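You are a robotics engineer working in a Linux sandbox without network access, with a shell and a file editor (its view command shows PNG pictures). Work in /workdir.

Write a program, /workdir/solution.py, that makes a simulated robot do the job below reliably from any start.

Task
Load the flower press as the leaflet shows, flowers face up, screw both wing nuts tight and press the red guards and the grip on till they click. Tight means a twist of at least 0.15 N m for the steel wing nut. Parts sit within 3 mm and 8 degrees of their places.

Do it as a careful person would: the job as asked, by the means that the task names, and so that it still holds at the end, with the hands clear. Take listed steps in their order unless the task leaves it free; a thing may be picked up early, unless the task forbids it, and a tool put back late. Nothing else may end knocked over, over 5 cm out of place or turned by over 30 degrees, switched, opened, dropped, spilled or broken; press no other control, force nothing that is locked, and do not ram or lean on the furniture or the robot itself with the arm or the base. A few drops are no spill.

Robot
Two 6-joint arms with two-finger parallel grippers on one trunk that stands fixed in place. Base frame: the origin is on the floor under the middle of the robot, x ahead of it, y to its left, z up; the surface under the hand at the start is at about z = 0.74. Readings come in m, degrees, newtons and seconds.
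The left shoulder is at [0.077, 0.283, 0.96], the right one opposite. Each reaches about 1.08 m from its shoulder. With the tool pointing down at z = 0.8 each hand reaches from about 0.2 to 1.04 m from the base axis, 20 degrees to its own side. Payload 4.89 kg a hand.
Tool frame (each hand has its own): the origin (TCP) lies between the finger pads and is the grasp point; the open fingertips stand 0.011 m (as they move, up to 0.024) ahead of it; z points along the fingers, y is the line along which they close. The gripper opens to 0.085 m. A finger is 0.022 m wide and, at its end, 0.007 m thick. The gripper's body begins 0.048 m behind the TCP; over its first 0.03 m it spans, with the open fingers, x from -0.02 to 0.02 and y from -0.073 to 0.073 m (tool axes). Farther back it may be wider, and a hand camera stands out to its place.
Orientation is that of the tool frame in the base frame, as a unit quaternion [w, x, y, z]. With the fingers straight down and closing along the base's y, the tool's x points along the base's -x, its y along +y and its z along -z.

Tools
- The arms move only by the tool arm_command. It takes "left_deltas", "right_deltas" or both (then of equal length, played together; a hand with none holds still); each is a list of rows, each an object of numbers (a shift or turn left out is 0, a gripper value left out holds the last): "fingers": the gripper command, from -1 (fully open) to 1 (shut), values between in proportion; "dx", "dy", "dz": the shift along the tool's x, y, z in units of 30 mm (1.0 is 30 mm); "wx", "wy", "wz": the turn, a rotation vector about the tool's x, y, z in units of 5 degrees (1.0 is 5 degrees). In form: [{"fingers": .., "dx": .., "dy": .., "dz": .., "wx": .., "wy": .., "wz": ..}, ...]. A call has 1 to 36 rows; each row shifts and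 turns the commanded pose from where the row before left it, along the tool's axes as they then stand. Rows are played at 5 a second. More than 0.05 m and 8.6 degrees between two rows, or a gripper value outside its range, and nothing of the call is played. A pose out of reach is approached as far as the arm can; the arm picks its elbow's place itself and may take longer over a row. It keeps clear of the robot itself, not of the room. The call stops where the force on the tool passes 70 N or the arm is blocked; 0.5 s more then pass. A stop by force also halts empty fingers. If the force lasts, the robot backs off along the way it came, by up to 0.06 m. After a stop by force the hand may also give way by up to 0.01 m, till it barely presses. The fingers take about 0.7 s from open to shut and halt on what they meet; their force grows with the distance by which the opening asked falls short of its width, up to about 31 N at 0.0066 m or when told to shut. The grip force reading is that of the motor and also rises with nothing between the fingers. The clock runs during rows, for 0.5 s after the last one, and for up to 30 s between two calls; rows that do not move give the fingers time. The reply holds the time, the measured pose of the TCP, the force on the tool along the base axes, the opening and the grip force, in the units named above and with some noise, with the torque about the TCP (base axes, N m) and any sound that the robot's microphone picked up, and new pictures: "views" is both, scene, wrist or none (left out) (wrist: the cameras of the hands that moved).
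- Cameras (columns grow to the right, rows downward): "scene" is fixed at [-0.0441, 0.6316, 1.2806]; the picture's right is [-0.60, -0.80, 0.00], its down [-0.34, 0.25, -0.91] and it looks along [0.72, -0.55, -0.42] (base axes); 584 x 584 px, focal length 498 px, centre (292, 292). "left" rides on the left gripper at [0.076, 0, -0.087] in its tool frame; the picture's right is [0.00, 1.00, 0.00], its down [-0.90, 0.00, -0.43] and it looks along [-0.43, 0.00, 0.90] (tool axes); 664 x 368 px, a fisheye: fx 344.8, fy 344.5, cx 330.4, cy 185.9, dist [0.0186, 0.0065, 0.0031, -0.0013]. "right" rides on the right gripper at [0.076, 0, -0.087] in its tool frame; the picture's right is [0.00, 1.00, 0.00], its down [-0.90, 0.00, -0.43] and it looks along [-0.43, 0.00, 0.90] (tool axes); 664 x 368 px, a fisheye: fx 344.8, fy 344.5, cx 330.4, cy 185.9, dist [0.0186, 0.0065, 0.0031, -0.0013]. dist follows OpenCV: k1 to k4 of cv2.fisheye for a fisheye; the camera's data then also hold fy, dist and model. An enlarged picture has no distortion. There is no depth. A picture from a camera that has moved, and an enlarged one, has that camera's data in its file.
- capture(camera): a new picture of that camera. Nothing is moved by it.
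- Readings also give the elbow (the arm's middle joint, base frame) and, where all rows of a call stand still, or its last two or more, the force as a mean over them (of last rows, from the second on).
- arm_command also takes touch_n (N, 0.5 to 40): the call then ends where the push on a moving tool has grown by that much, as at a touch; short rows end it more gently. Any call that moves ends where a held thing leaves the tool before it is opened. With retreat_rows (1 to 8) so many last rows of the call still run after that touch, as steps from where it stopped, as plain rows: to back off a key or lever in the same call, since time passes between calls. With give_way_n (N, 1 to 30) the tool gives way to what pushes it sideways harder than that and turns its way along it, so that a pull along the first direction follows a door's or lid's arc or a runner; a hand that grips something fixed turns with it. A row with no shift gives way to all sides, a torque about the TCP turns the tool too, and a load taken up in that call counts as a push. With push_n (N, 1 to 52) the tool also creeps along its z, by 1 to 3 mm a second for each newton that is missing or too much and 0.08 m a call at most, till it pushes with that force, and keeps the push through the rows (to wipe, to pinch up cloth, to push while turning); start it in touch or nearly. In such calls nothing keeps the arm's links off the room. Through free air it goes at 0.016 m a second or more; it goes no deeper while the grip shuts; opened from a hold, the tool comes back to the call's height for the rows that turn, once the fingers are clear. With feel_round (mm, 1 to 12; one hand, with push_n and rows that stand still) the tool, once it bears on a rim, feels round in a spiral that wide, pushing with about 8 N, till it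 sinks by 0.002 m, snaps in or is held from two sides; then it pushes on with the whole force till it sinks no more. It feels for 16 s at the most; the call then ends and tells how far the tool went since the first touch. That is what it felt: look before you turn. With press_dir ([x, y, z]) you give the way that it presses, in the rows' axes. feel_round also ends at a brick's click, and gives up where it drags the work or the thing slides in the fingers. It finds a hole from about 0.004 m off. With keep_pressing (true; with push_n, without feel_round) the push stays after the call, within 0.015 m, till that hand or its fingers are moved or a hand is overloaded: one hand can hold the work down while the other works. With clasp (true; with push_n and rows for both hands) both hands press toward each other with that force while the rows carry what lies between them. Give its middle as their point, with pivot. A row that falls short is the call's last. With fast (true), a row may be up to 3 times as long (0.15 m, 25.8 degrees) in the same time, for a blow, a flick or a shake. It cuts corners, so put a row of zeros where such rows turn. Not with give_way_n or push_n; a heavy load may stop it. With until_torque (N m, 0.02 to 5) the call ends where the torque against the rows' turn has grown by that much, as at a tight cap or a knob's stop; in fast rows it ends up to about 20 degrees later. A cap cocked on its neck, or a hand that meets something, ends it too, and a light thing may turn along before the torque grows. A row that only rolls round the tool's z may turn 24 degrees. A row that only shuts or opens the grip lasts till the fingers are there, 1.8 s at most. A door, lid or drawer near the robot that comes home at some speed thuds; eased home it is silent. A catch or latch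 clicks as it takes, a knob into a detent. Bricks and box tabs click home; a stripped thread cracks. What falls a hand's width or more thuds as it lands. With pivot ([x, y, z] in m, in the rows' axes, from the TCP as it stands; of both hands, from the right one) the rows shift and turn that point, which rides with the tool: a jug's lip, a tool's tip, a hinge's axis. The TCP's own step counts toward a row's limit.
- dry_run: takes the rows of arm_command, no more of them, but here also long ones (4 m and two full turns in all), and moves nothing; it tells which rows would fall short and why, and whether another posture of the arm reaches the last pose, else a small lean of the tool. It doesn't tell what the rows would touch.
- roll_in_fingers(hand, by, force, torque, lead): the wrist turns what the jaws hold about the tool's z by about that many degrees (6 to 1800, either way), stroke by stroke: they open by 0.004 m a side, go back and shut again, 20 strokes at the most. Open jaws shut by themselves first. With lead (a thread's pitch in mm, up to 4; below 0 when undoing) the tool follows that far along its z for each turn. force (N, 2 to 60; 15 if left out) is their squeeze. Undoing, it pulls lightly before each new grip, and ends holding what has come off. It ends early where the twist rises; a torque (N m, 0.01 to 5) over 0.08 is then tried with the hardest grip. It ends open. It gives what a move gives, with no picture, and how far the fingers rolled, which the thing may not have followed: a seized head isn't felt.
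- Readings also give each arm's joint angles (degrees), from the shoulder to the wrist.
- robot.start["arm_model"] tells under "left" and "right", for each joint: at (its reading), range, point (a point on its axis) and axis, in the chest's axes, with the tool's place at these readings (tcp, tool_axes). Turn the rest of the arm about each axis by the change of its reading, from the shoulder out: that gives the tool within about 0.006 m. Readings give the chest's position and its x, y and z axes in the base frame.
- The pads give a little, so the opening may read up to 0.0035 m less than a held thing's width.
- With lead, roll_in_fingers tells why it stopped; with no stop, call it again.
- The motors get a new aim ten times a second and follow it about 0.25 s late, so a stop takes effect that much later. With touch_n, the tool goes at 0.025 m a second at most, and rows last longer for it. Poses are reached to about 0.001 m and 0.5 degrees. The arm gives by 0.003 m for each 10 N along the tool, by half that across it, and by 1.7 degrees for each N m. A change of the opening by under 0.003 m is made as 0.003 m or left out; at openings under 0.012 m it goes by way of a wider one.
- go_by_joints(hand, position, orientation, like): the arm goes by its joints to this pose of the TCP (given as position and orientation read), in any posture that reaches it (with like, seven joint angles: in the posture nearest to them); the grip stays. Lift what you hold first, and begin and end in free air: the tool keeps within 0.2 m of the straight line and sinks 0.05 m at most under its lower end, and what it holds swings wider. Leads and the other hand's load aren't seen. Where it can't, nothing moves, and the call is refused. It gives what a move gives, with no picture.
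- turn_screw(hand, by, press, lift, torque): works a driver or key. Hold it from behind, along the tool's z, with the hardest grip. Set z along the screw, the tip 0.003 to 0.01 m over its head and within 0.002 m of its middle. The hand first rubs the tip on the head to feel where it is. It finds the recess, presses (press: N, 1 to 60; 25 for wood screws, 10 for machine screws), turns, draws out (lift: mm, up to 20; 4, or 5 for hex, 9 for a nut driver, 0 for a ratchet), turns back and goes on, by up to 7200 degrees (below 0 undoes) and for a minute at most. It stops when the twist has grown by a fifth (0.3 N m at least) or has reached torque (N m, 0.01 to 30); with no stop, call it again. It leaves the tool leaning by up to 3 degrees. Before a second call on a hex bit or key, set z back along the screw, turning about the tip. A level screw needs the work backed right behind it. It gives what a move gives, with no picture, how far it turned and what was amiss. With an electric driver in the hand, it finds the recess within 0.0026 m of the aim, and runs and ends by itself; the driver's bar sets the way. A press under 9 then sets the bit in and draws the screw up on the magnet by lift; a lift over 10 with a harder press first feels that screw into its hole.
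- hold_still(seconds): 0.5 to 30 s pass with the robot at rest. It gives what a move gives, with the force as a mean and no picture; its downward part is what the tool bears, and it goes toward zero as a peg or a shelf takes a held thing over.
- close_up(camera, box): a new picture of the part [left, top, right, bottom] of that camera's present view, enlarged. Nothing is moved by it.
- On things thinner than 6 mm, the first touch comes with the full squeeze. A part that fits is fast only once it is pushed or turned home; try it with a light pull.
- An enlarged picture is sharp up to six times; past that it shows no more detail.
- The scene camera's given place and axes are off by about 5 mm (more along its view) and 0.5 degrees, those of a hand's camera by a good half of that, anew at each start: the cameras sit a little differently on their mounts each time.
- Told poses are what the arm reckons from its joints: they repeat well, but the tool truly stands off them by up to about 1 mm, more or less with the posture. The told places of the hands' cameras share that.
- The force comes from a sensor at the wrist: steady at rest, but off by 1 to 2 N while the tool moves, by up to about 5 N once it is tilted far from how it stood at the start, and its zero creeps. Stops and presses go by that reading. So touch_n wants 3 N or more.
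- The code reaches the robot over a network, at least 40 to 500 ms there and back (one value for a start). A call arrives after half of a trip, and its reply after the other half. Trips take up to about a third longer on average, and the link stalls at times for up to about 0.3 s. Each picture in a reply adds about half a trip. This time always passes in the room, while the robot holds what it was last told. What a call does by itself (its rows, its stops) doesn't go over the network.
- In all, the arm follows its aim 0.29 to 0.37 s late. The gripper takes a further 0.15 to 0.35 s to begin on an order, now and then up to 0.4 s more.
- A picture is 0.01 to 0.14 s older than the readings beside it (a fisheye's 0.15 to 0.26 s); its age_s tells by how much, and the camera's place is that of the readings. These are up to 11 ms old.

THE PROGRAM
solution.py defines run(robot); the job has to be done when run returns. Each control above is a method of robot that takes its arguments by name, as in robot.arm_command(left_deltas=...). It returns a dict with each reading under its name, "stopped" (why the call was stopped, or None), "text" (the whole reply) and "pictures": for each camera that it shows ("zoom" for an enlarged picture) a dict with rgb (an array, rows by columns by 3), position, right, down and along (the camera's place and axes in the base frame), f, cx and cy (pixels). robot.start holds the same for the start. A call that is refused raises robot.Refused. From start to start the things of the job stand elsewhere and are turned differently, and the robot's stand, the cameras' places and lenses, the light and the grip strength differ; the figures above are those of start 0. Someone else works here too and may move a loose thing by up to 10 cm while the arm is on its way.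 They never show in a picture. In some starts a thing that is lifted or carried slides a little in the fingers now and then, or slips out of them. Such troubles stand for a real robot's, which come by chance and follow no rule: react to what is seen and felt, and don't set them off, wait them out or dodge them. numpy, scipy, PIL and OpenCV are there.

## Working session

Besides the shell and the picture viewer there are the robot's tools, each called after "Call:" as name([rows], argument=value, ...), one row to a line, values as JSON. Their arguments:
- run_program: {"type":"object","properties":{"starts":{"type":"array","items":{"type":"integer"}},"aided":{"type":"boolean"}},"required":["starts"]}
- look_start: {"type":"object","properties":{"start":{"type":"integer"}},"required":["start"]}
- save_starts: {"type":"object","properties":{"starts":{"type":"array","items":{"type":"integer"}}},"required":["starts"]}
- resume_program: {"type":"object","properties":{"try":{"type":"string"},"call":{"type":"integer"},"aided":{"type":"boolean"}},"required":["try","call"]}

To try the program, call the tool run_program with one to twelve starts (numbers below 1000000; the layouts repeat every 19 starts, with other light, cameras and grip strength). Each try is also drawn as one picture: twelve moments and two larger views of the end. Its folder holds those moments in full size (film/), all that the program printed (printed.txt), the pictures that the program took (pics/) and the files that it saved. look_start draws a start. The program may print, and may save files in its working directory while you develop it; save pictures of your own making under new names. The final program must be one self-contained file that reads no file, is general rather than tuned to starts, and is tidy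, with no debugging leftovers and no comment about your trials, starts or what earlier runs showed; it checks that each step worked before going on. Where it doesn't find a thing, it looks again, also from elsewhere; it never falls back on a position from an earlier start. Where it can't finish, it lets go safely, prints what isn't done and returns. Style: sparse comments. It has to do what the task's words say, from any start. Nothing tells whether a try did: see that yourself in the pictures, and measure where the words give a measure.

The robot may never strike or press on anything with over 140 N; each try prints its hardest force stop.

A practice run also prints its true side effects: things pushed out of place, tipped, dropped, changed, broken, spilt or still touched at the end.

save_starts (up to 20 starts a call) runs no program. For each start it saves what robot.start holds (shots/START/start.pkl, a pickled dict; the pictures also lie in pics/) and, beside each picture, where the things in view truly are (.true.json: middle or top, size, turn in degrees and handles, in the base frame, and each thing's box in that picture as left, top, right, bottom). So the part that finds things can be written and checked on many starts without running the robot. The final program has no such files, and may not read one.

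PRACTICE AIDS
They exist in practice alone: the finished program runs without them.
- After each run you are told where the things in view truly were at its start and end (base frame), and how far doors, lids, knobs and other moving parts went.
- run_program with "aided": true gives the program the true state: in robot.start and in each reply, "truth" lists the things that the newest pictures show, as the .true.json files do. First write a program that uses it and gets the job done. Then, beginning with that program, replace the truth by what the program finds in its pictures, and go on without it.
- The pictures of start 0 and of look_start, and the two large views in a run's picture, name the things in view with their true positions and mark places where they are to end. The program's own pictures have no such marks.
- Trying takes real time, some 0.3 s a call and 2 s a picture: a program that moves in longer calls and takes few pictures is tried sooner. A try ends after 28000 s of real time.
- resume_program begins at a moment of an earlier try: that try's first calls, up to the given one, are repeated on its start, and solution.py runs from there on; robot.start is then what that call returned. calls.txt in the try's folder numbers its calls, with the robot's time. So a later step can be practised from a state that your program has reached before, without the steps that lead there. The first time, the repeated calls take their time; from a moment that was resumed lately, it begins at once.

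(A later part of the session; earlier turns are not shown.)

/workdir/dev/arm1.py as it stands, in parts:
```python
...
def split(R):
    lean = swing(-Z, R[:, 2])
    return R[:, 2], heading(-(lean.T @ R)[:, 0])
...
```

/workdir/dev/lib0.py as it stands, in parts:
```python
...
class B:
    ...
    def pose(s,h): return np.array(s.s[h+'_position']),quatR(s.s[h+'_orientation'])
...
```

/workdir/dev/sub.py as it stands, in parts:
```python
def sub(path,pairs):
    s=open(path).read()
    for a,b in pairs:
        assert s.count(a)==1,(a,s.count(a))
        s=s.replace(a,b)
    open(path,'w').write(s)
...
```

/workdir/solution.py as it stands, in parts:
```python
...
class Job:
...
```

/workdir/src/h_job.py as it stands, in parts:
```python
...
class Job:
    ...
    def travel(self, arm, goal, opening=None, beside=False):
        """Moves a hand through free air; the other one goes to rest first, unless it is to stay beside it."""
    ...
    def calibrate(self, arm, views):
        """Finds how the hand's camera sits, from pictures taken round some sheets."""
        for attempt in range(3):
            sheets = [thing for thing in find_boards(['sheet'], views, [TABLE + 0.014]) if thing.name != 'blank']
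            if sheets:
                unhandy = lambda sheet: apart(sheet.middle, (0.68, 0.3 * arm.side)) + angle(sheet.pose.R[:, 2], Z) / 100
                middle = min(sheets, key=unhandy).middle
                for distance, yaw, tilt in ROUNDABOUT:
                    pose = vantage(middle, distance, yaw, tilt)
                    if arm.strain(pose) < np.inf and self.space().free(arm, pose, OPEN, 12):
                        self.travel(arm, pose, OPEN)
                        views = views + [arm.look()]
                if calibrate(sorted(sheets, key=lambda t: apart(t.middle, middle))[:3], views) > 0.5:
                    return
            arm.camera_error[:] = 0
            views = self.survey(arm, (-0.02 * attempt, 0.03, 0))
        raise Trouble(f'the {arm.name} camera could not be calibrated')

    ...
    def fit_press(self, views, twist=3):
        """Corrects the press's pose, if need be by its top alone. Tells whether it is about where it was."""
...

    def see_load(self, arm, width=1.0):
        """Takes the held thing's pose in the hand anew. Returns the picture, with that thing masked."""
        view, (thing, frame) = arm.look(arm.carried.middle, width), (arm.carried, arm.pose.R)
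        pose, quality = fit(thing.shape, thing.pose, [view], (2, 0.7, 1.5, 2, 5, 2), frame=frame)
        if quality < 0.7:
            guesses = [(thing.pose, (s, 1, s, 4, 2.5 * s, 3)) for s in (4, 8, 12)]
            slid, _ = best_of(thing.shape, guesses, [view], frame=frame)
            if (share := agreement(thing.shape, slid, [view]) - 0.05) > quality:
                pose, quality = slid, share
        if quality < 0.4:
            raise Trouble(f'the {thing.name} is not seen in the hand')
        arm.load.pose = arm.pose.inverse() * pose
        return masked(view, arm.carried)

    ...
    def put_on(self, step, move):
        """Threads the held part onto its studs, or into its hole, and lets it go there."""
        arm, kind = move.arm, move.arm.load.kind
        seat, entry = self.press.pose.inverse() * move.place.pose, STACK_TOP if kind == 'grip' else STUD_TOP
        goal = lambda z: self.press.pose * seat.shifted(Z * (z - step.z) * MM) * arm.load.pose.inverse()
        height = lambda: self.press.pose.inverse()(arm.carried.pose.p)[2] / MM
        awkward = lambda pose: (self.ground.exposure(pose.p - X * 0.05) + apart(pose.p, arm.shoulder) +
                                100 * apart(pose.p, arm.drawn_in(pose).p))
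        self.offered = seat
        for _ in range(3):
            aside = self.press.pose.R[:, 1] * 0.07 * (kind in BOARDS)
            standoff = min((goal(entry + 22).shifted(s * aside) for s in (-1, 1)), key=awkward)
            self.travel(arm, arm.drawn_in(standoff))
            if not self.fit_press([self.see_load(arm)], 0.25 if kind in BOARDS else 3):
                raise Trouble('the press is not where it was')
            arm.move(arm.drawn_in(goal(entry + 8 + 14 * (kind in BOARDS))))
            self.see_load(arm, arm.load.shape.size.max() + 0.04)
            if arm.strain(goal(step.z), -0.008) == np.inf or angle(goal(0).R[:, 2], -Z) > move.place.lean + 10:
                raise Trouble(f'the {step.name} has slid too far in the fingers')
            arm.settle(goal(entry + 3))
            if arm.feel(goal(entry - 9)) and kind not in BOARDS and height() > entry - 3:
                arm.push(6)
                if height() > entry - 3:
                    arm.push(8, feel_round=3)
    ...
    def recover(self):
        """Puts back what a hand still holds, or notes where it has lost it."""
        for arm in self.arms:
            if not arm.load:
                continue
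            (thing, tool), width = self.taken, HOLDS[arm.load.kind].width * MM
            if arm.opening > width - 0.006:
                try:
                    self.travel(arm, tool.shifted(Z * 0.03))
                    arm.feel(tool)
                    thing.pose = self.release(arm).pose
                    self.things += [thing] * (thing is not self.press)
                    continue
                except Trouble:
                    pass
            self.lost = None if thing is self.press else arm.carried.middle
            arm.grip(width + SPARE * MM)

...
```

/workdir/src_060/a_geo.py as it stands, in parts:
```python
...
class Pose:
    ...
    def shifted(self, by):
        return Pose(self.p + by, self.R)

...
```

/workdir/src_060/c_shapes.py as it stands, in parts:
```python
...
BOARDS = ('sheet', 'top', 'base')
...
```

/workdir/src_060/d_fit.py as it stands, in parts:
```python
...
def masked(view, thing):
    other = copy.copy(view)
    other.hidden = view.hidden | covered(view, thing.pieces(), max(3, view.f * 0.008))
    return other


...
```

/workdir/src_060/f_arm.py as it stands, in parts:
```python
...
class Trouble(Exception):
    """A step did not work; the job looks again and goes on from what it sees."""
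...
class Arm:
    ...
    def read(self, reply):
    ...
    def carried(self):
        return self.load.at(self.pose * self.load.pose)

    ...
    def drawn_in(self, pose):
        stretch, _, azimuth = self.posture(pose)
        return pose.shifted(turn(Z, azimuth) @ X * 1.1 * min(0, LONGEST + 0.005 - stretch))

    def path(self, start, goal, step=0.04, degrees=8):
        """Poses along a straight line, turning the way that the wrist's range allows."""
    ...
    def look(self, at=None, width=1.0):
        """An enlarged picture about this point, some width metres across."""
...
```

```bash
cd /workdir; cp -r src src_061; python3 - <<'E'
import sys; sys.path.insert(0,'dev')
from sub import *
sub('src/h_job.py',[
("""    def see_load(self, arm, width=1.0):
        \"\"\"Takes the held thing's pose in the hand anew. Returns the picture, with that thing masked.\"\"\"
        view, (thing, frame) = arm.look(arm.carried.middle, width), (arm.carried, arm.pose.R)
""","""    def see_load(self, arm, width=1.0, aside=0):
        \"\"\"Takes the held thing's pose in the hand anew. Returns the picture, with that thing masked.\"\"\"
        view, (thing, frame) = arm.look(arm.carried.middle + aside, width), (arm.carried, arm.pose.R)
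"""),
("""        for _ in range(3):
            aside = self.press.pose.R[:, 1] * 0.07 * (kind in BOARDS)
            standoff = min((goal(entry + 22).shifted(s * aside) for s in (-1, 1)), key=awkward)
            self.travel(arm, arm.drawn_in(standoff))
            if not self.fit_press([self.see_load(arm)], 0.25 if kind in BOARDS else 3):
                raise Trouble('the press is not where it was')
""","""        for attempt in range(3):
            # A board hides the studs, so they are looked at from one side first, and from both on a further attempt.
            sides = [self.press.pose.R[:, 1] * y for y in ((-0.07, 0.07) if kind in BOARDS else (0,))]
            views = []
            for aside in sorted(sides, key=lambda side: awkward(goal(entry + 22).shifted(side)))[:1 + attempt]:
                self.travel(arm, arm.drawn_in(goal(entry + 22).shifted(aside)))
                views.append(self.see_load(arm, aside=-aside / 2))
            if not self.fit_press(views, 0.25 if kind in BOARDS else 3):
                if len(views) < len(sides):
                    continue
                raise Trouble('the press is not where it was')
"""),
("""                    self.things += [thing] * (thing is not self.press)
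""","""                    self.things += [thing] * (thing is not self.press)
                    self.failed.append(tool)
"""),
])
E
./mk.sh; awk 'length>120' src/*.py | wc -l; grep -n "self.failed" src/h_job.py; cat dev/stage2.py; sed -n 368,376p runs/061_start140/calls.txt | cut -c1-150
```

```text
0
28:        self.things, self.parts, self.failed = [], [], []
44:        return Space([*clouds, self.ground.walls, *more], rails, unknown, self.failed)
396:        self.failed.append(tool)
404:        often = len(failures(thing, self.failed)) > 2
411:        self.failed.pop()
473:                self.failed, self.lost = [], thing.middle + way
570:                    self.failed.append(tool)


def run(robot):
    st=dict(robot.hold_still(seconds=.5)); lens=dict(rgb=None,f=344.8,cx=330.4,cy=185.9,dist=[0.0186,0.0065,0.0031,-0.0013])
    st['pictures']={'left':lens,'right':lens}; r=Spy(robot); r.start=st; job=Job(r)
    job.arms[0].camera_error[:]=[-0.58,3.57,0.73,-0.15,-0.06,-0.09]; job.arms[1].camera_error[:]=[1.86,-0.04,0.84,-0.17,0.09,0.07]
    L=[p for p in pickle.load(open('/workdir/runs/058_start96/log.pkl','rb')) if p['tag']=='survey'][:14]; V=[]
    for p in L:
        p['rgb']=cv2.imdecode(p['enc'],1); V.append(prepare(View(p,job.arms[p['hand']=='right'].camera_error,Pose(*p['tool']),p['opening'])))
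    job.press=find_boards(['base'],V,[TABLE+.014])[0]; job.adopt(find_boards(['sheet','top'],V,[TABLE+.014]),False)
    job.ground.survey(V,job.known())
    job.adopt(find_small(['washer','nut','guard','grip'],V,lumps(V,level_grid((0.75,0),0.68,TABLE+0.009,0.002),job.known())[:30]),False)
    job.ground.survey(V,job.known())
    w=Thing('washer',Pose([.6264,.3347,.7402])); job.things=[t for t in job.things if t.kind in HOME]+[w]
    job.press.pose=Pose([.7855,.029,.74],turn(Z,166.9)); job.todo=STEPS[11:]
    for s in STEPS[:11]:
        p=Thing(kind_of(s.name),Pose(np.array([s.x,0,s.z])*MM),s.name); p.step=s; job.note(p)
    job.confirm(w); job.drag(w)
    job.persist(lambda _: job.load(STEPS[11]),8)
    pickle.dump(LOG,open('log.pkl','wb'))
368 918.9 s arm_command
369 922.7 s arm_command
370 923.0 s close_up
371 927.1 s arm_command
372 928.8 s arm_command
373 931.3 s arm_command
374 936.2 s arm_command
375 936.6 s close_up
376 941.8 s arm_command
```

```bash
cd /workdir; cat > dev/both.py <<'E'

_fp=Job.fit_press
def _dfp(self,views,twist=3):
    load=[a.load for a in self.arms if a.load]
    if twist==0.25 and len(views)==1 and load and load[0].name in ('yellow','purple'):
        first=self.press.pose; _fp(self,views,twist); self.press.pose=first
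        return False
    return _fp(self,views,twist)
Job.fit_press=_dfp
E
cat mk.sh; ./mk.sh dev/both.py; tail -12 solution.py; OMP_NUM_THREADS=1 python3 -c "import solution"; rm -f log.txt
```

```text
#!/bin/bash
cd /workdir; if [ "$1" = final ]; then cat src/[a-h]_*.py > solution.py; else cat src/[a-h]_*.py dev/dbg.py "$@" > solution.py; fi; python3 -m py_compile solution.py; python3 -m pyflakes solution.py 2>/dev/null
    finally:
        pickle.dump(LOG,open('log.pkl','wb')); pickle.dump(FITS,open('fits.pkl','wb'))
        print('END t=%.0f calls=%d pics=%d real=%.0f mem=%d left=%d snaps=%d'%(STATE['t'],STATE['calls'],len(LOG),time.time()-t0,__import__('resource').getrusage(0).ru_maxrss//1024,len(STATE['job'].todo),STATE.get('snaps',0)))

_fp=Job.fit_press
def _dfp(self,views,twist=3):
    load=[a.load for a in self.arms if a.load]
    if twist==0.25 and len(views)==1 and load and load[0].name in ('yellow','purple'):
        first=self.press.pose; _fp(self,views,twist); self.press.pose=first
        return False
    return _fp(self,views,twist)
Job.fit_press=_dfp
```

Call:
run_program(starts=[140,154,162,167,172,179], aided=true)

```text
start 140: the program ran to its end; ended at 2169 s after 836 calls; force stops 0; side effects: none; picture: runs/062_start140/film.png
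truly, at the start (base frame, m): flower press base middle [0.862, 0.042, 0.79], turned 3.0 degrees; corrugated divider middle [0.89, 0.15, 0.748], turned 21.0 degrees; flower blotter middle [0.83, -0.31, 0.752], turned -3.0 degrees; corrugated divider middle [0.826, 0.258, 0.752], turned -7.0 degrees; flower blotter middle [0.84, -0.163, 0.752], turned 2.0 degrees; corrugated divider middle [0.846, 0.344, 0.752], turned 0.0 degrees; flower blotter middle [0.83, -0.236, 0.752], turned 1.0 degrees; corrugated divider middle [0.805, 0.411, 0.752], turned -3.0 degrees; flower blotter middle [0.886, -0.426, 0.748], turned -9.0 degrees; corrugated divider middle [0.827, 0.524, 0.749], turned 24.0 degrees; flower press top middle [0.825, -0.05, 0.754], turned 10.0 degrees; thick washer middle [0.703, 0.312, 0.742], turned -85.0 degrees; thick washer middle [0.659, 0.488, 0.742], turned -87.0 degrees; steel wing nut middle [0.703, -0.375, 0.747], turned -119.0 degrees; steel wing nut middle [0.716, -0.219, 0.747], turned -148.0 degrees; stud guard middle [0.746, 0.11, 0.748], turned -54.0 degrees
truly, at the end (base frame, m): flower press base middle [0.775, 0.072, 0.79], turned -73.0 degrees; corrugated divider middle [0.774, 0.071, 0.79], turned -73.0 degrees; flower blotter middle [0.775, 0.073, 0.762], turned -73.0 degrees; corrugated divider middle [0.775, 0.071, 0.758], turned -73.0 degrees; flower blotter middle [0.775, 0.072, 0.77], turned -73.0 degrees; corrugated divider middle [0.775, 0.073, 0.782], turned -73.0 degrees; flower blotter middle [0.774, 0.072, 0.778], turned -73.0 degrees; corrugated divider middle [0.775, 0.071, 0.774], turned -74.0 degrees; flower blotter middle [0.775, 0.071, 0.786], turned -73.0 degrees; corrugated divider middle [0.775, 0.072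, 0.766], turned -73.0 degrees; flower press top middle [0.775, 0.072, 0.798], turned -73.0 degrees; thick washer middle [0.758, 0.13, 0.806], turned -128.0 degrees; thick washer middle [0.793, 0.013, 0.806], turned -140.0 degrees; steel wing nut middle [0.792, 0.013, 0.817], turned 79.0 degrees; steel wing nut middle [0.758, 0.13, 0.817], turned 76.0 degrees; stud guard middle [0.792, 0.013, 0.84], turned -104.0 degrees
Trying again: something is in the way of the fingers at the divider.
END t=2169 calls=836 pics=209 real=3884 mem=316 left=0 snaps=3

start 154: the program ran to its end; ended at 1921 s after 835 calls; force stops 0; side effects: none; picture: runs/062_start154/film.png
truly, at the start (base frame, m): flower press base middle [0.86, 0.047, 0.79], turned -159.0 degrees; corrugated divider middle [0.904, 0.151, 0.749], turned -2.0 degrees; flower blotter middle [0.814, -0.31, 0.752], turned -2.0 degrees; corrugated divider middle [0.809, 0.271, 0.752], turned 2.0 degrees; flower blotter middle [0.818, -0.158, 0.752], turned -2.0 degrees; corrugated divider middle [0.83, 0.336, 0.752], turned 0.0 degrees; flower blotter middle [0.937, -0.244, 0.748], turned 1.0 degrees; corrugated divider middle [0.84, 0.411, 0.752], turned 4.0 degrees; flower blotter middle [0.901, -0.422, 0.749], turned -11.0 degrees; corrugated divider middle [0.85, 0.514, 0.751], turned -10.0 degrees; flower press top middle [0.808, -0.07, 0.756], turned 7.0 degrees; thick washer middle [0.675, 0.281, 0.742], turned -98.0 degrees; thick washer middle [0.679, 0.439, 0.747], turned -90.0 degrees; steel wing nut middle [0.693, -0.268, 0.747], turned 29.0 degrees; steel wing nut middle [0.705, -0.371, 0.747], turned -67.0 degrees; stud guard middle [0.7, 0.519, 0.748], turned -145.0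 degrees
truly, at the end (base frame, m): flower press base middle [0.792, 0.013, 0.79], turned -166.0 degrees; corrugated divider middle [0.793, 0.013, 0.782], turned 14.0 degrees; flower blotter middle [0.793, 0.012, 0.762], turned 14.0 degrees; corrugated divider middle [0.793, 0.013, 0.774], turned 14.0 degrees; flower blotter middle [0.792, 0.013, 0.77], turned 14.0 degrees; corrugated divider middle [0.792, 0.013, 0.766], turned 13.0 degrees; flower blotter middle [0.792, 0.013, 0.778], turned 13.0 degrees; corrugated divider middle [0.793, 0.014, 0.758], turned 13.0 degrees; flower blotter middle [0.792, 0.013, 0.786], turned 14.0 degrees; corrugated divider middle [0.793, 0.014, 0.79], turned 13.0 degrees; flower press top middle [0.792, 0.013, 0.798], turned 15.0 degrees; thick washer middle [0.733, -0.002, 0.806], turned -165.0 degrees; thick washer middle [0.851, 0.028, 0.806], turned 19.0 degrees; steel wing nut middle [0.733, -0.001, 0.818], turned -65.0 degrees; steel wing nut middle [0.851, 0.028, 0.817], turned 35.0 degrees; stud guard middle [0.733, -0.001, 0.84], turned 100.0 degrees
Trying again: the nut does not take the full twist.
END t=1921 calls=835 pics=206 real=3244 mem=315 left=0 snaps=3

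start 162: the program ran to its end; ended at 2144 s after 870 calls; force stops 0; side effects: none; picture: runs/062_start162/film.png
truly, at the start (base frame, m): flower press base middle [0.896, 0.042, 0.79], turned 155.0 degrees; corrugated divider middle [0.952, 0.208, 0.742], turned 2.0 degrees; flower blotter middle [0.825, -0.261, 0.752], turned 1.0 degrees; corrugated divider middle [0.728, 0.208, 0.748], turned -4.0 degrees; flower blotter middle [0.838, -0.12, 0.752], turned 2.0 degrees; corrugated divider middle [0.812, 0.371, 0.752], turned -2.0 degrees; flower blotter middle [0.91, -0.197, 0.749], turned 0.0 degrees; corrugated divider middle [0.847, 0.442, 0.752], turned 2.0 degrees; flower blotter middle [0.886, -0.371, 0.75], turned -9.0 degrees; corrugated divider middle [0.837, 0.514, 0.752], turned -6.0 degrees; flower press top middle [0.883, -0.06, 0.755], turned -180.0 degrees; thick washer middle [0.668, 0.355, 0.742], turned -104.0 degrees; thick washer middle [0.695, 0.5, 0.75], turned -90.0 degrees; steel wing nut middle [0.689, -0.267, 0.747], turned -164.0 degrees; steel wing nut middle [0.751, -0.415, 0.747], turned -69.0 degrees; stud guard middle [0.845, 0.18, 0.748], turned 170.0 degrees
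truly, at the end (base frame, m): flower press base middle [0.827, 0.106, 0.79], turned 174.0 degrees; corrugated divider middle [0.827, 0.105, 0.79], turned -6.0 degrees; flower blotter middle [0.826, 0.105, 0.762], turned -6.0 degrees; corrugated divider middle [0.827, 0.106, 0.758], turned -6.0 degrees; flower blotter middle [0.827, 0.106, 0.77], turned -6.0 degrees; corrugated divider middle [0.827, 0.106, 0.766], turned -6.0 degrees; flower blotter middle [0.827, 0.105, 0.778], turned -6.0 degrees; corrugated divider middle [0.828, 0.105, 0.774], turned -6.0 degrees; flower blotter middle [0.826, 0.106, 0.786], turned -6.0 degrees; corrugated divider middle [0.827, 0.106, 0.782], turned -6.0 degrees; flower press top middle [0.826, 0.106, 0.798], turned 175.0 degrees; thick washer middle [0.888, 0.101, 0.806], turned -125.0 degrees; thick washer middle [0.767, 0.112, 0.806], turned 172.0 degrees; steel wing nut middle [0.888, 0.1, 0.817], turned -92.0 degrees; steel wing nut middle [0.766, 0.112, 0.817], turned 65.0 degrees; stud guard middle [0.888, 0.1, 0.84], turned -171.0 degrees
Trying again: something is in the way of the fingers at the yellow.
Trying again: something is in the way of the fingers at the yellow.
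Trying again: something is in the way of the fingers at the divider.
Trying again: the nut does not take the full twist.
END t=2144 calls=870 pics=218 real=3964 mem=314 left=0 snaps=3

start 167: the program ran to its end; ended at 2213 s after 913 calls; force stops 0; side effects: none; picture: runs/062_start167/film.png
truly, at the start (base frame, m): flower press base middle [0.761, 0.007, 0.79], turned 45.0 degrees; corrugated divider middle [0.689, 0.13, 0.752], turned 3.0 degrees; flower blotter middle [0.683, -0.354, 0.752], turned -1.0 degrees; corrugated divider middle [0.676, 0.221, 0.752], turned 3.0 degrees; flower blotter middle [0.664, -0.216, 0.752], turned 3.0 degrees; corrugated divider middle [0.68, 0.286, 0.752], turned 0.0 degrees; flower blotter middle [0.664, -0.289, 0.752], turned 1.0 degrees; corrugated divider middle [0.67, 0.355, 0.752], turned 3.0 degrees; flower blotter middle [0.663, -0.442, 0.752], turned 1.0 degrees; corrugated divider middle [0.655, 0.428, 0.752], turned -2.0 degrees; flower press top middle [0.731, -0.132, 0.755], turned -12.0 degrees; thick washer middle [0.514, 0.227, 0.742], turned -77.0 degrees; thick washer middle [0.524, 0.424, 0.742], turned -85.0 degrees; steel wing nut middle [0.636, 0.003, 0.747], turned 62.0 degrees; steel wing nut middle [0.549, -0.456, 0.747], turned -21.0 degrees; stud guard middle [0.511, 0.32, 0.748], turned 93.0 degrees
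truly, at the end (base frame, m): flower press base middle [0.758, 0.0, 0.79], turned 36.0 degrees; corrugated divider middle [0.758, 0.0, 0.758], turned 36.0 degrees; flower blotter middle [0.759, 0.0, 0.762], turned 36.0 degrees; corrugated divider middle [0.758, 0.0, 0.774], turned 36.0 degrees; flower blotter middle [0.758, 0.0, 0.77], turned 36.0 degrees; corrugated divider middle [0.757, 0.0, 0.79], turned 36.0 degrees; flower blotter middle [0.757, -0.001, 0.778], turned 36.0 degrees; corrugated divider middle [0.758, 0.0, 0.766], turned 36.0 degrees; flower blotter middle [0.758, 0.0, 0.786], turned 36.0 degrees; corrugated divider middle [0.758, 0.001, 0.782], turned 36.0 degrees; flower press top middle [0.758, 0.0, 0.798], turned 37.0 degrees; thick washer middle [0.71, -0.036, 0.806], turned -107.0 degrees; thick washer middle [0.807, 0.037, 0.806], turned -96.0 degrees; steel wing nut middle [0.709, -0.036, 0.817], turned -146.0 degrees; steel wing nut middle [0.807, 0.036, 0.817], turned -101.0 degrees; stud guard middle [0.807, 0.036, 0.84], turned 77.0 degrees
Trying again: the pink slipped out.
Trying again: the divider slipped out.
Trying again: the nut slipped out.
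END t=2213 calls=913 pics=254 real=3394 mem=445 left=0 snaps=3

start 172: the program ran to its end; ended at 2120 s after 853 calls; force stops 0; side effects: none; picture: runs/062_start172/film.png
truly, at the start (base frame, m): flower press base middle [0.796, 0.019, 0.79], turned -13.0 degrees; corrugated divider middle [0.797, 0.131, 0.752], turned -2.0 degrees; flower blotter middle [0.78, -0.36, 0.752], turned -3.0 degrees; corrugated divider middle [0.794, 0.22, 0.752], turned 0.0 degrees; flower blotter middle [0.766, -0.188, 0.752], turned -13.0 degrees; corrugated divider middle [0.766, 0.283, 0.752], turned 0.0 degrees; flower blotter middle [0.762, -0.279, 0.752], turned 2.0 degrees; corrugated divider middle [0.762, 0.359, 0.752], turned -3.0 degrees; flower blotter middle [0.779, -0.46, 0.752], turned 21.0 degrees; corrugated divider middle [0.8, 0.449, 0.752], turned -11.0 degrees; flower press top middle [0.879, -0.143, 0.752], turned -42.0 degrees; thick washer middle [0.629, 0.331, 0.747], turned -90.0 degrees; thick washer middle [0.643, 0.437, 0.749], turned -85.0 degrees; steel wing nut middle [0.647, -0.176, 0.747], turned 57.0 degrees; steel wing nut middle [0.647, -0.42, 0.747], turned -74.0 degrees; stud guard middle [0.766, -0.07, 0.748], turned -129.0 degrees
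truly, at the end (base frame, m): flower press base middle [0.793, 0.029, 0.79], turned -26.0 degrees; corrugated divider middle [0.792, 0.029, 0.758], turned -26.0 degrees; flower blotter middle [0.793, 0.03, 0.762], turned -26.0 degrees; corrugated divider middle [0.794, 0.029, 0.79], turned -26.0 degrees; flower blotter middle [0.793, 0.029, 0.77], turned -26.0 degrees; corrugated divider middle [0.793, 0.029, 0.782], turned -26.0 degrees; flower blotter middle [0.793, 0.03, 0.778], turned -26.0 degrees; corrugated divider middle [0.794, 0.029, 0.766], turned -25.0 degrees; flower blotter middle [0.793, 0.028, 0.786], turned -26.0 degrees; corrugated divider middle [0.793, 0.029, 0.774], turned -26.0 degrees; flower press top middle [0.793, 0.029, 0.798], turned -25.0 degrees; thick washer middle [0.848, 0.003, 0.806], turned -22.0 degrees; thick washer middle [0.738, 0.055, 0.806], turned 151.0 degrees; steel wing nut middle [0.848, 0.002, 0.817], turned -89.0 degrees; steel wing nut middle [0.738, 0.056, 0.817], turned 65.0 degrees; stud guard middle [0.848, 0.002, 0.84], turned -136.0 degrees
Trying again: something is in the way of the fingers at the divider.
Trying again: something is in the way of the fingers at the divider.
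Trying again: the nut does not take the full twist.
END t=2120 calls=853 pics=218 real=3762 mem=317 left=0 snaps=3

start 179: the program ran to its end; ended at 2134 s after 827 calls; force stops 0; side effects: none; picture: runs/062_start179/film.png
truly, at the start (base frame, m): flower press base middle [0.733, 0.004, 0.79], turned -38.0 degrees; corrugated divider middle [0.742, 0.123, 0.752], turned 2.0 degrees; flower blotter middle [0.755, -0.357, 0.752], turned -4.0 degrees; corrugated divider middle [0.717, 0.218, 0.752], turned 4.0 degrees; flower blotter middle [0.73, -0.21, 0.752], turned 1.0 degrees; corrugated divider middle [0.72, 0.291, 0.752], turned 2.0 degrees; flower blotter middle [0.73, -0.277, 0.752], turned 0.0 degrees; corrugated divider middle [0.718, 0.358, 0.752], turned 2.0 degrees; flower blotter middle [0.824, -0.474, 0.742], turned 19.0 degrees; corrugated divider middle [0.733, 0.454, 0.752], turned 9.0 degrees; flower press top middle [0.717, -0.158, 0.756], turned -3.0 degrees; thick washer middle [0.602, 0.29, 0.742], turned -112.0 degrees; thick washer middle [0.56, 0.393, 0.742], turned -96.0 degrees; steel wing nut middle [0.615, -0.069, 0.747], turned -127.0 degrees; steel wing nut middle [0.579, -0.121, 0.747], turned -15.0 degrees; stud guard middle [0.59, 0.113, 0.748], turned 88.0 degrees
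truly, at the end (base frame, m): flower press base middle [0.741, 0.012, 0.79], turned -50.0 degrees; corrugated divider middle [0.742, 0.012, 0.758], turned -50.0 degrees; flower blotter middle [0.741, 0.012, 0.762], turned -50.0 degrees; corrugated divider middle [0.741, 0.012, 0.766], turned -50.0 degrees; flower blotter middle [0.741, 0.012, 0.77], turned -50.0 degrees; corrugated divider middle [0.741, 0.013, 0.774], turned -50.0 degrees; flower blotter middle [0.741, 0.013, 0.778], turned -50.0 degrees; corrugated divider middle [0.74, 0.013, 0.782], turned -50.0 degrees; flower blotter middle [0.741, 0.013, 0.786], turned -50.0 degrees; corrugated divider middle [0.74, 0.012, 0.79], turned -50.0 degrees; flower press top middle [0.741, 0.013, 0.798], turned 131.0 degrees; thick washer middle [0.78, -0.034, 0.806], turned -91.0 degrees; thick washer middle [0.701, 0.059, 0.806], turned -147.0 degrees; steel wing nut middle [0.78, -0.034, 0.818], turned 96.0 degrees; steel wing nut middle [0.702, 0.059, 0.817], turned 45.0 degrees; stud guard middle [0.78, -0.034, 0.84], turned 77.0 degrees
Trying again: something is in the way of the fingers at the pink.
Trying again: the nut does not take the full twist.
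END t=2134 calls=827 pics=207 real=3445 mem=323 left=0 snaps=3
```

```bash
cd /workdir; ls -d runs/06*; diff -r src src_061 | head -50; python3 - <<'E'
import re,glob,collections,numpy as np
c=collections.Counter(); q={1:[],2:[]}; bad=[]
for f in sorted(glob.glob('/workdir/runs/062_start*/log.txt')):
    run=f.split('/')[-2]; T=open(f).read()
    for blk in T.split('> put_on ')[1:]:
        name=blk.split('@')[0]; body=re.split(r'= release|! put_on',blk)[0]
        F=re.findall(r'fit_press fit (\S+) q([\d.]+) d \[\s*(\S+)\s+(\S+)',body); ok=blk[len(body):].startswith('= release')
        k='both' if name in('yellow','purple') else 'board' if name in('divider','pink','blue','top') else name
        c[k,len(F),ok]+=1
        if k in('both','board'):
            for v,qq,*_ in F: q[v.count('v')].append(float(qq))
            if len(F)>1+(k=='both'): bad.append((run,name,F))
    print(run,'second looks',len(re.findall(r'see_part best_of \[v\d+,v\d+,v',T)),'min sheet q',min(map(float,re.findall(r'= see_part (?:divider|pink|yellow|blue|purple)\S* .* q([\d.]+)',T))))
print(sorted(c.items())); print(*bad,sep='\n')
for k,v in q.items(): print(k,len(v),np.percentile(v,[0,5,10,50]))
E
```

```text
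runs/060_start116
runs/060_start118
runs/060_start119
runs/060_start120
runs/060_start124
runs/060_start127
runs/061_start118
runs/061_start133
runs/061_start137
runs/061_start140
runs/061_start147
runs/061_start150
runs/062_start140
runs/062_start154
runs/062_start162
runs/062_start167
runs/062_start172
runs/062_start179
diff -r src/h_job.py src_061/h_job.py
281c281
<     def see_load(self, arm, width=1.0, aside=0):
---
>     def see_load(self, arm, width=1.0):
283c283
<         view, (thing, frame) = arm.look(arm.carried.middle + aside, width), (arm.carried, arm.pose.R)
---
>         view, (thing, frame) = arm.look(arm.carried.middle, width), (arm.carried, arm.pose.R)
524,533c524,528
<         for attempt in range(3):
<             # A board hides the studs, so they are looked at from one side first, and from both on a further attempt.
<             sides = [self.press.pose.R[:, 1] * y for y in ((-0.07, 0.07) if kind in BOARDS else (0,))]
<             views = []
<             for aside in sorted(sides, key=lambda side: awkward(goal(entry + 22).shifted(side)))[:1 + attempt]:
<                 self.travel(arm, arm.drawn_in(goal(entry + 22).shifted(aside)))
<                 views.append(self.see_load(arm, aside=-aside / 2))
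<             if not self.fit_press(views, 0.25 if kind in BOARDS else 3):
<                 if len(views) < len(sides):
<                     continue
---
>         for _ in range(3):
>             aside = self.press.pose.R[:, 1] * 0.07 * (kind in BOARDS)
>             standoff = min((goal(entry + 22).shifted(s * aside) for s in (-1, 1)), key=awkward)
>             self.travel(arm, arm.drawn_in(standoff))
>             if not self.fit_press([self.see_load(arm)], 0.25 if kind in BOARDS else 3):
570d564
<                     self.failed.append(tool)
062_start140 second looks 0 min sheet q 0.69
062_start154 second looks 0 min sheet q 0.66
062_start162 second looks 0 min sheet q 0.66
062_start167 second looks 2 min sheet q 0.69
062_start172 second looks 0 min sheet q 0.67
062_start179 second looks 0 min sheet q 0.7
[(('board', 0, False), 2), (('board', 1, True), 48), (('both', 2, True), 12), (('grip', 1, True), 6), (('guard', 1, True), 12), (('nut', 1, True), 12), (('washer', 1, True), 12)]

1 60 [0.64   0.7095 0.769  0.865 ]
2 12 [0.58   0.6185 0.656  0.75  ]
```

```bash
cd /workdir; cp -r src src_062; ./mk.sh final; cp solution.py final_062.py.txt; wc solution.py; md5sum solution.py; sed -n 1,32p solution.py; echo ...; grep -n "#" solution.py | grep -v -- "-----"; echo; grep -n "print(\|open(\|truth\|pickle\|aided\|import " solution.py; awk 'length>120' solution.py | wc -l; python3 - <<'E'
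print([(s,s%19) for s in (1007,1027,1047,1067,1087,1107,1127,1147,1167,1187,1207,1227)])
print([(s,s%19) for s in (2014,2036,2058,2080,2102,2124,2146,2149,2171,2193,2215,2237)])
E
```

```text
 1905 11723 96216 solution.py
85a9aaabdf0d4156deb3fcb972757533  solution.py
"""Loads the flower press, tightens its wing nuts and presses on the guards and the grip."""
import copy
import itertools
from collections import Counter, namedtuple
from functools import cache, cached_property

import cv2
import numpy as np
from scipy import ndimage
from scipy.spatial import ConvexHull
from scipy.spatial.distance import cdist
from scipy.spatial.transform import Rotation

MM = 0.001
X, Y, Z = np.eye(3)
TABLE = 0.74


def unit(v):
    v = np.asarray(v, float)
    return v / (np.linalg.norm(v, axis=-1, keepdims=True) + 1e-12)


def turn(axis, degrees):
    return Rotation.from_rotvec(unit(axis) * np.radians(degrees)).as_matrix()


def swing(a, b):
    """The shortest turn that takes direction a to direction b."""
    return turn(np.cross(a, b), angle(a, b))


...
235:# The hand as boxes: x range, y range and z range in the tool frame.
633:# The attitudes in which small parts come to rest, and how far a part may be off each of them.
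1440:        # A sheet on the stack has faint edges, but its colours tell it from the one beneath.
1524:            # What is let go within 30 degrees of upright rights itself.
1672:            # Fingers need room between the thing and what has stopped it.
1703:            # A board hides the studs, so they are looked at from one side first, and from both on a further attempt.
1883:                # The second nut settles the stack, so the first is tightened once more.

2:import copy
3:import itertools
4:from collections import Counter, namedtuple
5:from functools import cache, cached_property
7:import cv2
8:import numpy as np
9:from scipy import ndimage
10:from scipy.spatial import ConvexHull
11:from scipy.spatial.distance import cdist
12:from scipy.spatial.transform import Rotation
1874:                print(f'Trying again: {trouble}.')
1901:        print(f'Stopped: {reason}. Not done: {", ".join(step.name for step in job.todo)}.')
1905:        print(f'The hands could not go to rest: {reason}.')
0
[(1007, 0), (1027, 1), (1047, 2), (1067, 3), (1087, 4), (1107, 5), (1127, 6), (1147, 7), (1167, 8), (1187, 9), (1207, 10), (1227, 11)]
[(2014, 0), (2036, 3), (2058, 6), (2080, 9), (2102, 12), (2124, 15), (2146, 18), (2149, 2), (2171, 5), (2193, 8), (2215, 11), (2237, 14)]
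```

Call:
run_program(starts=[1010,1016,1018,1019,1023,1025])

```text
start 1010: the program ran to its end; ended at 2017 s after 758 calls; force stops 0; side effects: none; picture: runs/063_start1010/film.png
truly, at the start (base frame, m): flower press base middle [0.682, 0.045, 0.79], turned 84.0 degrees; corrugated divider middle [0.694, 0.183, 0.752], turned 6.0 degrees; flower blotter middle [0.673, -0.314, 0.752], turned 1.0 degrees; corrugated divider middle [0.68, 0.262, 0.752], turned 1.0 degrees; flower blotter middle [0.704, -0.162, 0.752], turned 1.0 degrees; corrugated divider middle [0.752, 0.338, 0.749], turned 4.0 degrees; flower blotter middle [0.698, -0.23, 0.752], turned 4.0 degrees; corrugated divider middle [0.68, 0.41, 0.752], turned -1.0 degrees; flower blotter middle [0.684, -0.406, 0.752], turned 15.0 degrees; corrugated divider middle [0.676, 0.533, 0.748], turned 7.0 degrees; flower press top middle [0.804, 0.042, 0.746], turned 94.0 degrees; thick washer middle [0.544, 0.401, 0.75], turned -92.0 degrees; thick washer middle [0.51, 0.483, 0.742], turned -92.0 degrees; steel wing nut middle [0.61, 0.019, 0.747], turned -62.0 degrees; steel wing nut middle [0.559, -0.168, 0.747], turned -34.0 degrees; stud guard middle [0.576, 0.277, 0.748], turned -76.0 degrees
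truly, at the end (base frame, m): flower press base middle [0.684, 0.043, 0.79], turned 80.0 degrees; corrugated divider middle [0.684, 0.042, 0.758], turned -99.0 degrees; flower blotter middle [0.685, 0.043, 0.762], turned 80.0 degrees; corrugated divider middle [0.684, 0.044, 0.766], turned -100.0 degrees; flower blotter middle [0.684, 0.042, 0.77], turned 80.0 degrees; corrugated divider middle [0.684, 0.043, 0.774], turned -99.0 degrees; flower blotter middle [0.684, 0.042, 0.778], turned 80.0 degrees; corrugated divider middle [0.684, 0.044, 0.782], turned -100.0 degrees; flower blotter middle [0.684, 0.042, 0.786], turned 81.0 degrees; corrugated divider middle [0.683, 0.043, 0.79], turned -99.0 degrees; flower press top middle [0.683, 0.042, 0.798], turned 81.0 degrees; thick washer middle [0.674, -0.017, 0.806], turned 167.0 degrees; thick washer middle [0.693, 0.103, 0.806], turned -81.0 degrees; steel wing nut middle [0.673, -0.017, 0.817], turned -119.0 degrees; steel wing nut middle [0.694, 0.103, 0.817], turned 58.0 degrees; stud guard middle [0.694, 0.103, 0.84], turned -86.0 degrees

start 1016: the program ran to its end; ended at 1835 s after 792 calls; force stops 0; side effects: none; picture: runs/063_start1016/film.png
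truly, at the start (base frame, m): flower press base middle [0.825, 0.106, 0.79], turned -66.0 degrees; corrugated divider middle [0.78, 0.238, 0.752], turned 2.0 degrees; flower blotter middle [0.784, -0.261, 0.752], turned 2.0 degrees; corrugated divider middle [0.777, 0.305, 0.752], turned 3.0 degrees; flower blotter middle [0.768, -0.11, 0.752], turned 2.0 degrees; corrugated divider middle [0.78, 0.386, 0.752], turned 0.0 degrees; flower blotter middle [0.861, -0.184, 0.749], turned 9.0 degrees; corrugated divider middle [0.782, 0.465, 0.752], turned 3.0 degrees; flower blotter middle [0.858, -0.355, 0.749], turned 27.0 degrees; corrugated divider middle [0.788, 0.553, 0.752], turned 2.0 degrees; flower press top middle [0.808, -0.039, 0.756], turned -179.0 degrees; thick washer middle [0.649, 0.374, 0.742], turned -117.0 degrees; thick washer middle [0.649, 0.526, 0.75], turned -93.0 degrees; steel wing nut middle [0.639, 0.168, 0.747], turned 3.0 degrees; steel wing nut middle [0.691, 0.037, 0.747], turned -64.0 degrees; stud guard middle [0.62, 0.221, 0.748], turned -15.0 degrees
truly, at the end (base frame, m): flower press base middle [0.814, 0.094, 0.79], turned -83.0 degrees; corrugated divider middle [0.814, 0.093, 0.766], turned -82.0 degrees; flower blotter middle [0.814, 0.094, 0.762], turned 98.0 degrees; corrugated divider middle [0.815, 0.094, 0.774], turned -83.0 degrees; flower blotter middle [0.814, 0.093, 0.77], turned 96.0 degrees; corrugated divider middle [0.814, 0.094, 0.758], turned -83.0 degrees; flower blotter middle [0.814, 0.093, 0.778], turned 97.0 degrees; corrugated divider middle [0.814, 0.093, 0.782], turned -83.0 degrees; flower blotter middle [0.815, 0.093, 0.786], turned 97.0 degrees; corrugated divider middle [0.814, 0.094, 0.79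], turned -83.0 degrees; flower press top middle [0.814, 0.094, 0.798], turned 98.0 degrees; thick washer middle [0.822, 0.033, 0.806], turned -154.0 degrees; thick washer middle [0.806, 0.154, 0.806], turned -179.0 degrees; steel wing nut middle [0.807, 0.155, 0.817], turned -106.0 degrees; steel wing nut middle [0.821, 0.033, 0.817], turned 76.0 degrees; stud guard middle [0.821, 0.033, 0.84], turned -37.0 degrees
Trying again: something is in the way of the fingers at the purple.

start 1018: the program ran to its end; ended at 2108 s after 856 calls; force stops 0; side effects: none; picture: runs/063_start1018/film.png
truly, at the start (base frame, m): flower press base middle [0.749, -0.022, 0.79], turned 18.0 degrees; corrugated divider middle [0.75, 0.087, 0.752], turned -2.0 degrees; flower blotter middle [0.726, -0.402, 0.752], turned -3.0 degrees; corrugated divider middle [0.723, 0.173, 0.752], turned 2.0 degrees; flower blotter middle [0.715, -0.258, 0.752], turned 10.0 degrees; corrugated divider middle [0.796, 0.241, 0.75], turned -1.0 degrees; flower blotter middle [0.744, -0.335, 0.752], turned -2.0 degrees; corrugated divider middle [0.715, 0.309, 0.752], turned 0.0 degrees; flower blotter middle [0.704, -0.532, 0.747], turned -6.0 degrees; corrugated divider middle [0.794, 0.395, 0.75], turned -15.0 degrees; flower press top middle [0.591, 0.099, 0.746], turned 82.0 degrees; thick washer middle [0.595, 0.29, 0.75], turned -90.0 degrees; thick washer middle [0.591, 0.392, 0.747], turned -74.0 degrees; steel wing nut middle [0.593, -0.147, 0.747], turned -38.0 degrees; steel wing nut middle [0.757, -0.11, 0.747], turned 14.0 degrees; stud guard middle [0.65, -0.136, 0.748], turned 175.0 degrees
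truly, at the end (base frame, m): flower press base middle [0.75, -0.019, 0.79], turned 11.0 degrees; corrugated divider middle [0.75, -0.018, 0.758], turned 11.0 degrees; flower blotter middle [0.75, -0.019, 0.762], turned 11.0 degrees; corrugated divider middle [0.75, -0.018, 0.766], turned 10.0 degrees; flower blotter middle [0.751, -0.019, 0.77], turned 11.0 degrees; corrugated divider middle [0.749, -0.019, 0.774], turned 10.0 degrees; flower blotter middle [0.751, -0.019, 0.778], turned 11.0 degrees; corrugated divider middle [0.751, -0.018, 0.782], turned 11.0 degrees; flower blotter middle [0.749, -0.019, 0.786], turned 11.0 degrees; corrugated divider middle [0.749, -0.019, 0.79], turned 11.0 degrees; flower press top middle [0.751, -0.018, 0.798], turned -169.0 degrees; thick washer middle [0.691, -0.031, 0.806], turned 175.0 degrees; thick washer middle [0.81, -0.007, 0.806], turned 171.0 degrees; steel wing nut middle [0.81, -0.008, 0.817], turned 92.0 degrees; steel wing nut middle [0.69, -0.03, 0.818], turned -70.0 degrees; stud guard middle [0.69, -0.03, 0.84], turned 175.0 degrees
Trying again: something is in the way of the fingers at the divider.
Trying again: something is in the way of the fingers at the divider.

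start 1019: the program ran to its end; ended at 1343 s after 636 calls; force stops 0; side effects: none; picture: runs/063_start1019/film.png
truly, at the start (base frame, m): flower press base middle [0.805, -0.11, 0.79], turned 18.0 degrees; corrugated divider middle [0.802, 0.015, 0.752], turned 7.0 degrees; flower blotter middle [0.78, -0.46, 0.752], turned -3.0 degrees; corrugated divider middle [0.768, 0.116, 0.752], turned -1.0 degrees; flower blotter middle [0.78, -0.321, 0.752], turned 2.0 degrees; corrugated divider middle [0.758, 0.188, 0.752], turned -2.0 degrees; flower blotter middle [0.78, -0.386, 0.752], turned 1.0 degrees; corrugated divider middle [0.764, 0.266, 0.752], turned -1.0 degrees; flower blotter middle [0.863, -0.571, 0.749], turned -6.0 degrees; corrugated divider middle [0.795, 0.376, 0.749], turned -14.0 degrees; flower press top middle [0.697, -0.228, 0.753], turned 8.0 degrees; thick washer middle [0.647, 0.174, 0.742], turned -80.0 degrees; thick washer middle [0.645, 0.309, 0.75], turned -92.0 degrees; steel wing nut middle [0.623, 0.023, 0.747], turned 86.0 degrees; steel wing nut middle [0.635, -0.407, 0.747], turned 169.0 degrees; stud guard middle [0.682, -0.033, 0.748], turned -179.0 degrees
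truly, at the end (base frame, m): flower press base middle [0.806, -0.11, 0.79], turned 18.0 degrees; corrugated divider middle [0.806, -0.11, 0.758], turned 18.0 degrees; flower blotter middle [0.806, -0.111, 0.762], turned 18.0 degrees; corrugated divider middle [0.806, -0.111, 0.766], turned 17.0 degrees; flower blotter middle [0.806, -0.111, 0.77], turned 18.0 degrees; corrugated divider middle [0.806, -0.109, 0.773], turned 17.0 degrees; flower blotter middle [0.806, -0.11, 0.777], turned 17.0 degrees; corrugated divider middle [0.807, -0.111, 0.781], turned 18.0 degrees; flower blotter middle [0.807, -0.11, 0.785], turned 17.0 degrees; corrugated divider middle [0.806, -0.111, 0.789], turned -163.0 degrees; flower press top middle [0.806, -0.11, 0.797], turned 18.0 degrees; thick washer middle [0.749, -0.128, 0.806], turned -113.0 degrees; thick washer middle [0.645, 0.309, 0.75], turned -92.0 degrees; steel wing nut middle [0.623, 0.023, 0.747], turned 86.0 degrees; steel wing nut middle [0.635, -0.407, 0.747], turned 169.0 degrees; stud guard middle [0.682, -0.033, 0.748], turned -179.0 degrees
Trying again: something is in the way of the fingers at the divider.
Trying again: something is in the way of the fingers at the divider.
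Trying again: something is in the way of the fingers at the divider.
Trying again: the top slipped out.
Stopped: no washer can be found. Not done: washer, nut, nut, guard, guard, grip.

start 1023: the program ran to its end; ended at 2262 s after 857 calls; force stops 0; side effects: none; picture: runs/063_start1023/film.png
truly, at the start (base frame, m): flower press base middle [0.736, 0.006, 0.79], turned 157.0 degrees; corrugated divider middle [0.73, 0.137, 0.752], turned 6.0 degrees; flower blotter middle [0.723, -0.366, 0.752], turned -1.0 degrees; corrugated divider middle [0.73, 0.212, 0.752], turned 1.0 degrees; flower blotter middle [0.73, -0.212, 0.752], turned -1.0 degrees; corrugated divider middle [0.727, 0.281, 0.752], turned 1.0 degrees; flower blotter middle [0.707, -0.278, 0.752], turned 2.0 degrees; corrugated divider middle [0.733, 0.356, 0.752], turned -4.0 degrees; flower blotter middle [0.669, -0.455, 0.75], turned 1.0 degrees; corrugated divider middle [0.81, 0.463, 0.747], turned -30.0 degrees; flower press top middle [0.715, -0.155, 0.756], turned 179.0 degrees; thick washer middle [0.597, 0.354, 0.75], turned -88.0 degrees; thick washer middle [0.595, 0.4, 0.75], turned -90.0 degrees; steel wing nut middle [0.617, -0.224, 0.747], turned 165.0 degrees; steel wing nut middle [0.553, -0.196, 0.747], turned 19.0 degrees; stud guard middle [0.558, 0.296, 0.748], turned -51.0 degrees
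truly, at the end (base frame, m): flower press base middle [0.737, 0.015, 0.79], turned 144.0 degrees; corrugated divider middle [0.737, 0.014, 0.758], turned -36.0 degrees; flower blotter middle [0.737, 0.016, 0.762], turned -36.0 degrees; corrugated divider middle [0.737, 0.014, 0.766], turned -36.0 degrees; flower blotter middle [0.736, 0.016, 0.77], turned -36.0 degrees; corrugated divider middle [0.737, 0.014, 0.774], turned -36.0 degrees; flower blotter middle [0.737, 0.015, 0.778], turned -36.0 degrees; corrugated divider middle [0.736, 0.015, 0.782], turned -36.0 degrees; flower blotter middle [0.737, 0.015, 0.786], turned -36.0 degrees; corrugated divider middle [0.737, 0.015, 0.79], turned -36.0 degrees; flower press top middle [0.737, 0.014, 0.798], turned 144.0 degrees; thick washer middle [0.786, -0.021, 0.806], turned 143.0 degrees; thick washer middle [0.687, 0.05, 0.806], turned -165.0 degrees; steel wing nut middle [0.786, -0.021, 0.818], turned -86.0 degrees; steel wing nut middle [0.687, 0.051, 0.817], turned -91.0 degrees; stud guard middle [0.786, -0.021, 0.84], turned -75.0 degrees
Trying again: something is in the way of the fingers at the purple.
Trying again: something is in the way of the fingers at the purple.
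Trying again: the washer slipped out.
Trying again: the nut does not take the full twist.

start 1025: the program ran to its end; ended at 1941 s after 846 calls; force stops 0; side effects: none; picture: runs/063_start1025/film.png
truly, at the start (base frame, m): flower press base middle [0.735, 0.05, 0.79], turned -138.0 degrees; corrugated divider middle [0.766, 0.188, 0.749], turned -1.0 degrees; flower blotter middle [0.68, -0.31, 0.752], turned -3.0 degrees; corrugated divider middle [0.655, 0.265, 0.752], turned 2.0 degrees; flower blotter middle [0.67, -0.156, 0.752], turned 6.0 degrees; corrugated divider middle [0.686, 0.34, 0.752], turned 2.0 degrees; flower blotter middle [0.669, -0.237, 0.752], turned -1.0 degrees; corrugated divider middle [0.699, 0.413, 0.752], turned 2.0 degrees; flower blotter middle [0.679, -0.401, 0.752], turned 10.0 degrees; corrugated divider middle [0.704, 0.502, 0.752], turned -16.0 degrees; flower press top middle [0.665, -0.079, 0.756], turned -1.0 degrees; thick washer middle [0.553, 0.327, 0.742], turned -91.0 degrees; thick washer middle [0.545, 0.466, 0.75], turned -95.0 degrees; steel wing nut middle [0.567, 0.121, 0.747], turned -108.0 degrees; steel wing nut middle [0.566, -0.325, 0.747], turned 44.0 degrees; stud guard middle [0.578, 0.382, 0.748], turned -154.0 degrees
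truly, at the end (base frame, m): flower press base middle [0.735, 0.056, 0.79], turned -144.0 degrees; corrugated divider middle [0.734, 0.055, 0.758], turned 36.0 degrees; flower blotter middle [0.734, 0.056, 0.762], turned 35.0 degrees; corrugated divider middle [0.736, 0.055, 0.766], turned 36.0 degrees; flower blotter middle [0.735, 0.057, 0.77], turned 36.0 degrees; corrugated divider middle [0.735, 0.056, 0.774], turned 36.0 degrees; flower blotter middle [0.735, 0.056, 0.778], turned 36.0 degrees; corrugated divider middle [0.735, 0.056, 0.782], turned 36.0 degrees; flower blotter middle [0.734, 0.057, 0.786], turned 36.0 degrees; corrugated divider middle [0.735, 0.055, 0.79], turned 36.0 degrees; flower press top middle [0.735, 0.057, 0.798], turned 36.0 degrees; thick washer middle [0.686, 0.019, 0.806], turned -88.0 degrees; thick washer middle [0.784, 0.092, 0.806], turned 168.0 degrees; steel wing nut middle [0.685, 0.02, 0.818], turned 61.0 degrees; steel wing nut middle [0.784, 0.091, 0.817], turned 56.0 degrees; stud guard middle [0.784, 0.091, 0.84], turned -179.0 degrees
Trying again: something is in the way of the fingers at the divider.
Trying again: the fingers did not close on the nut.
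```

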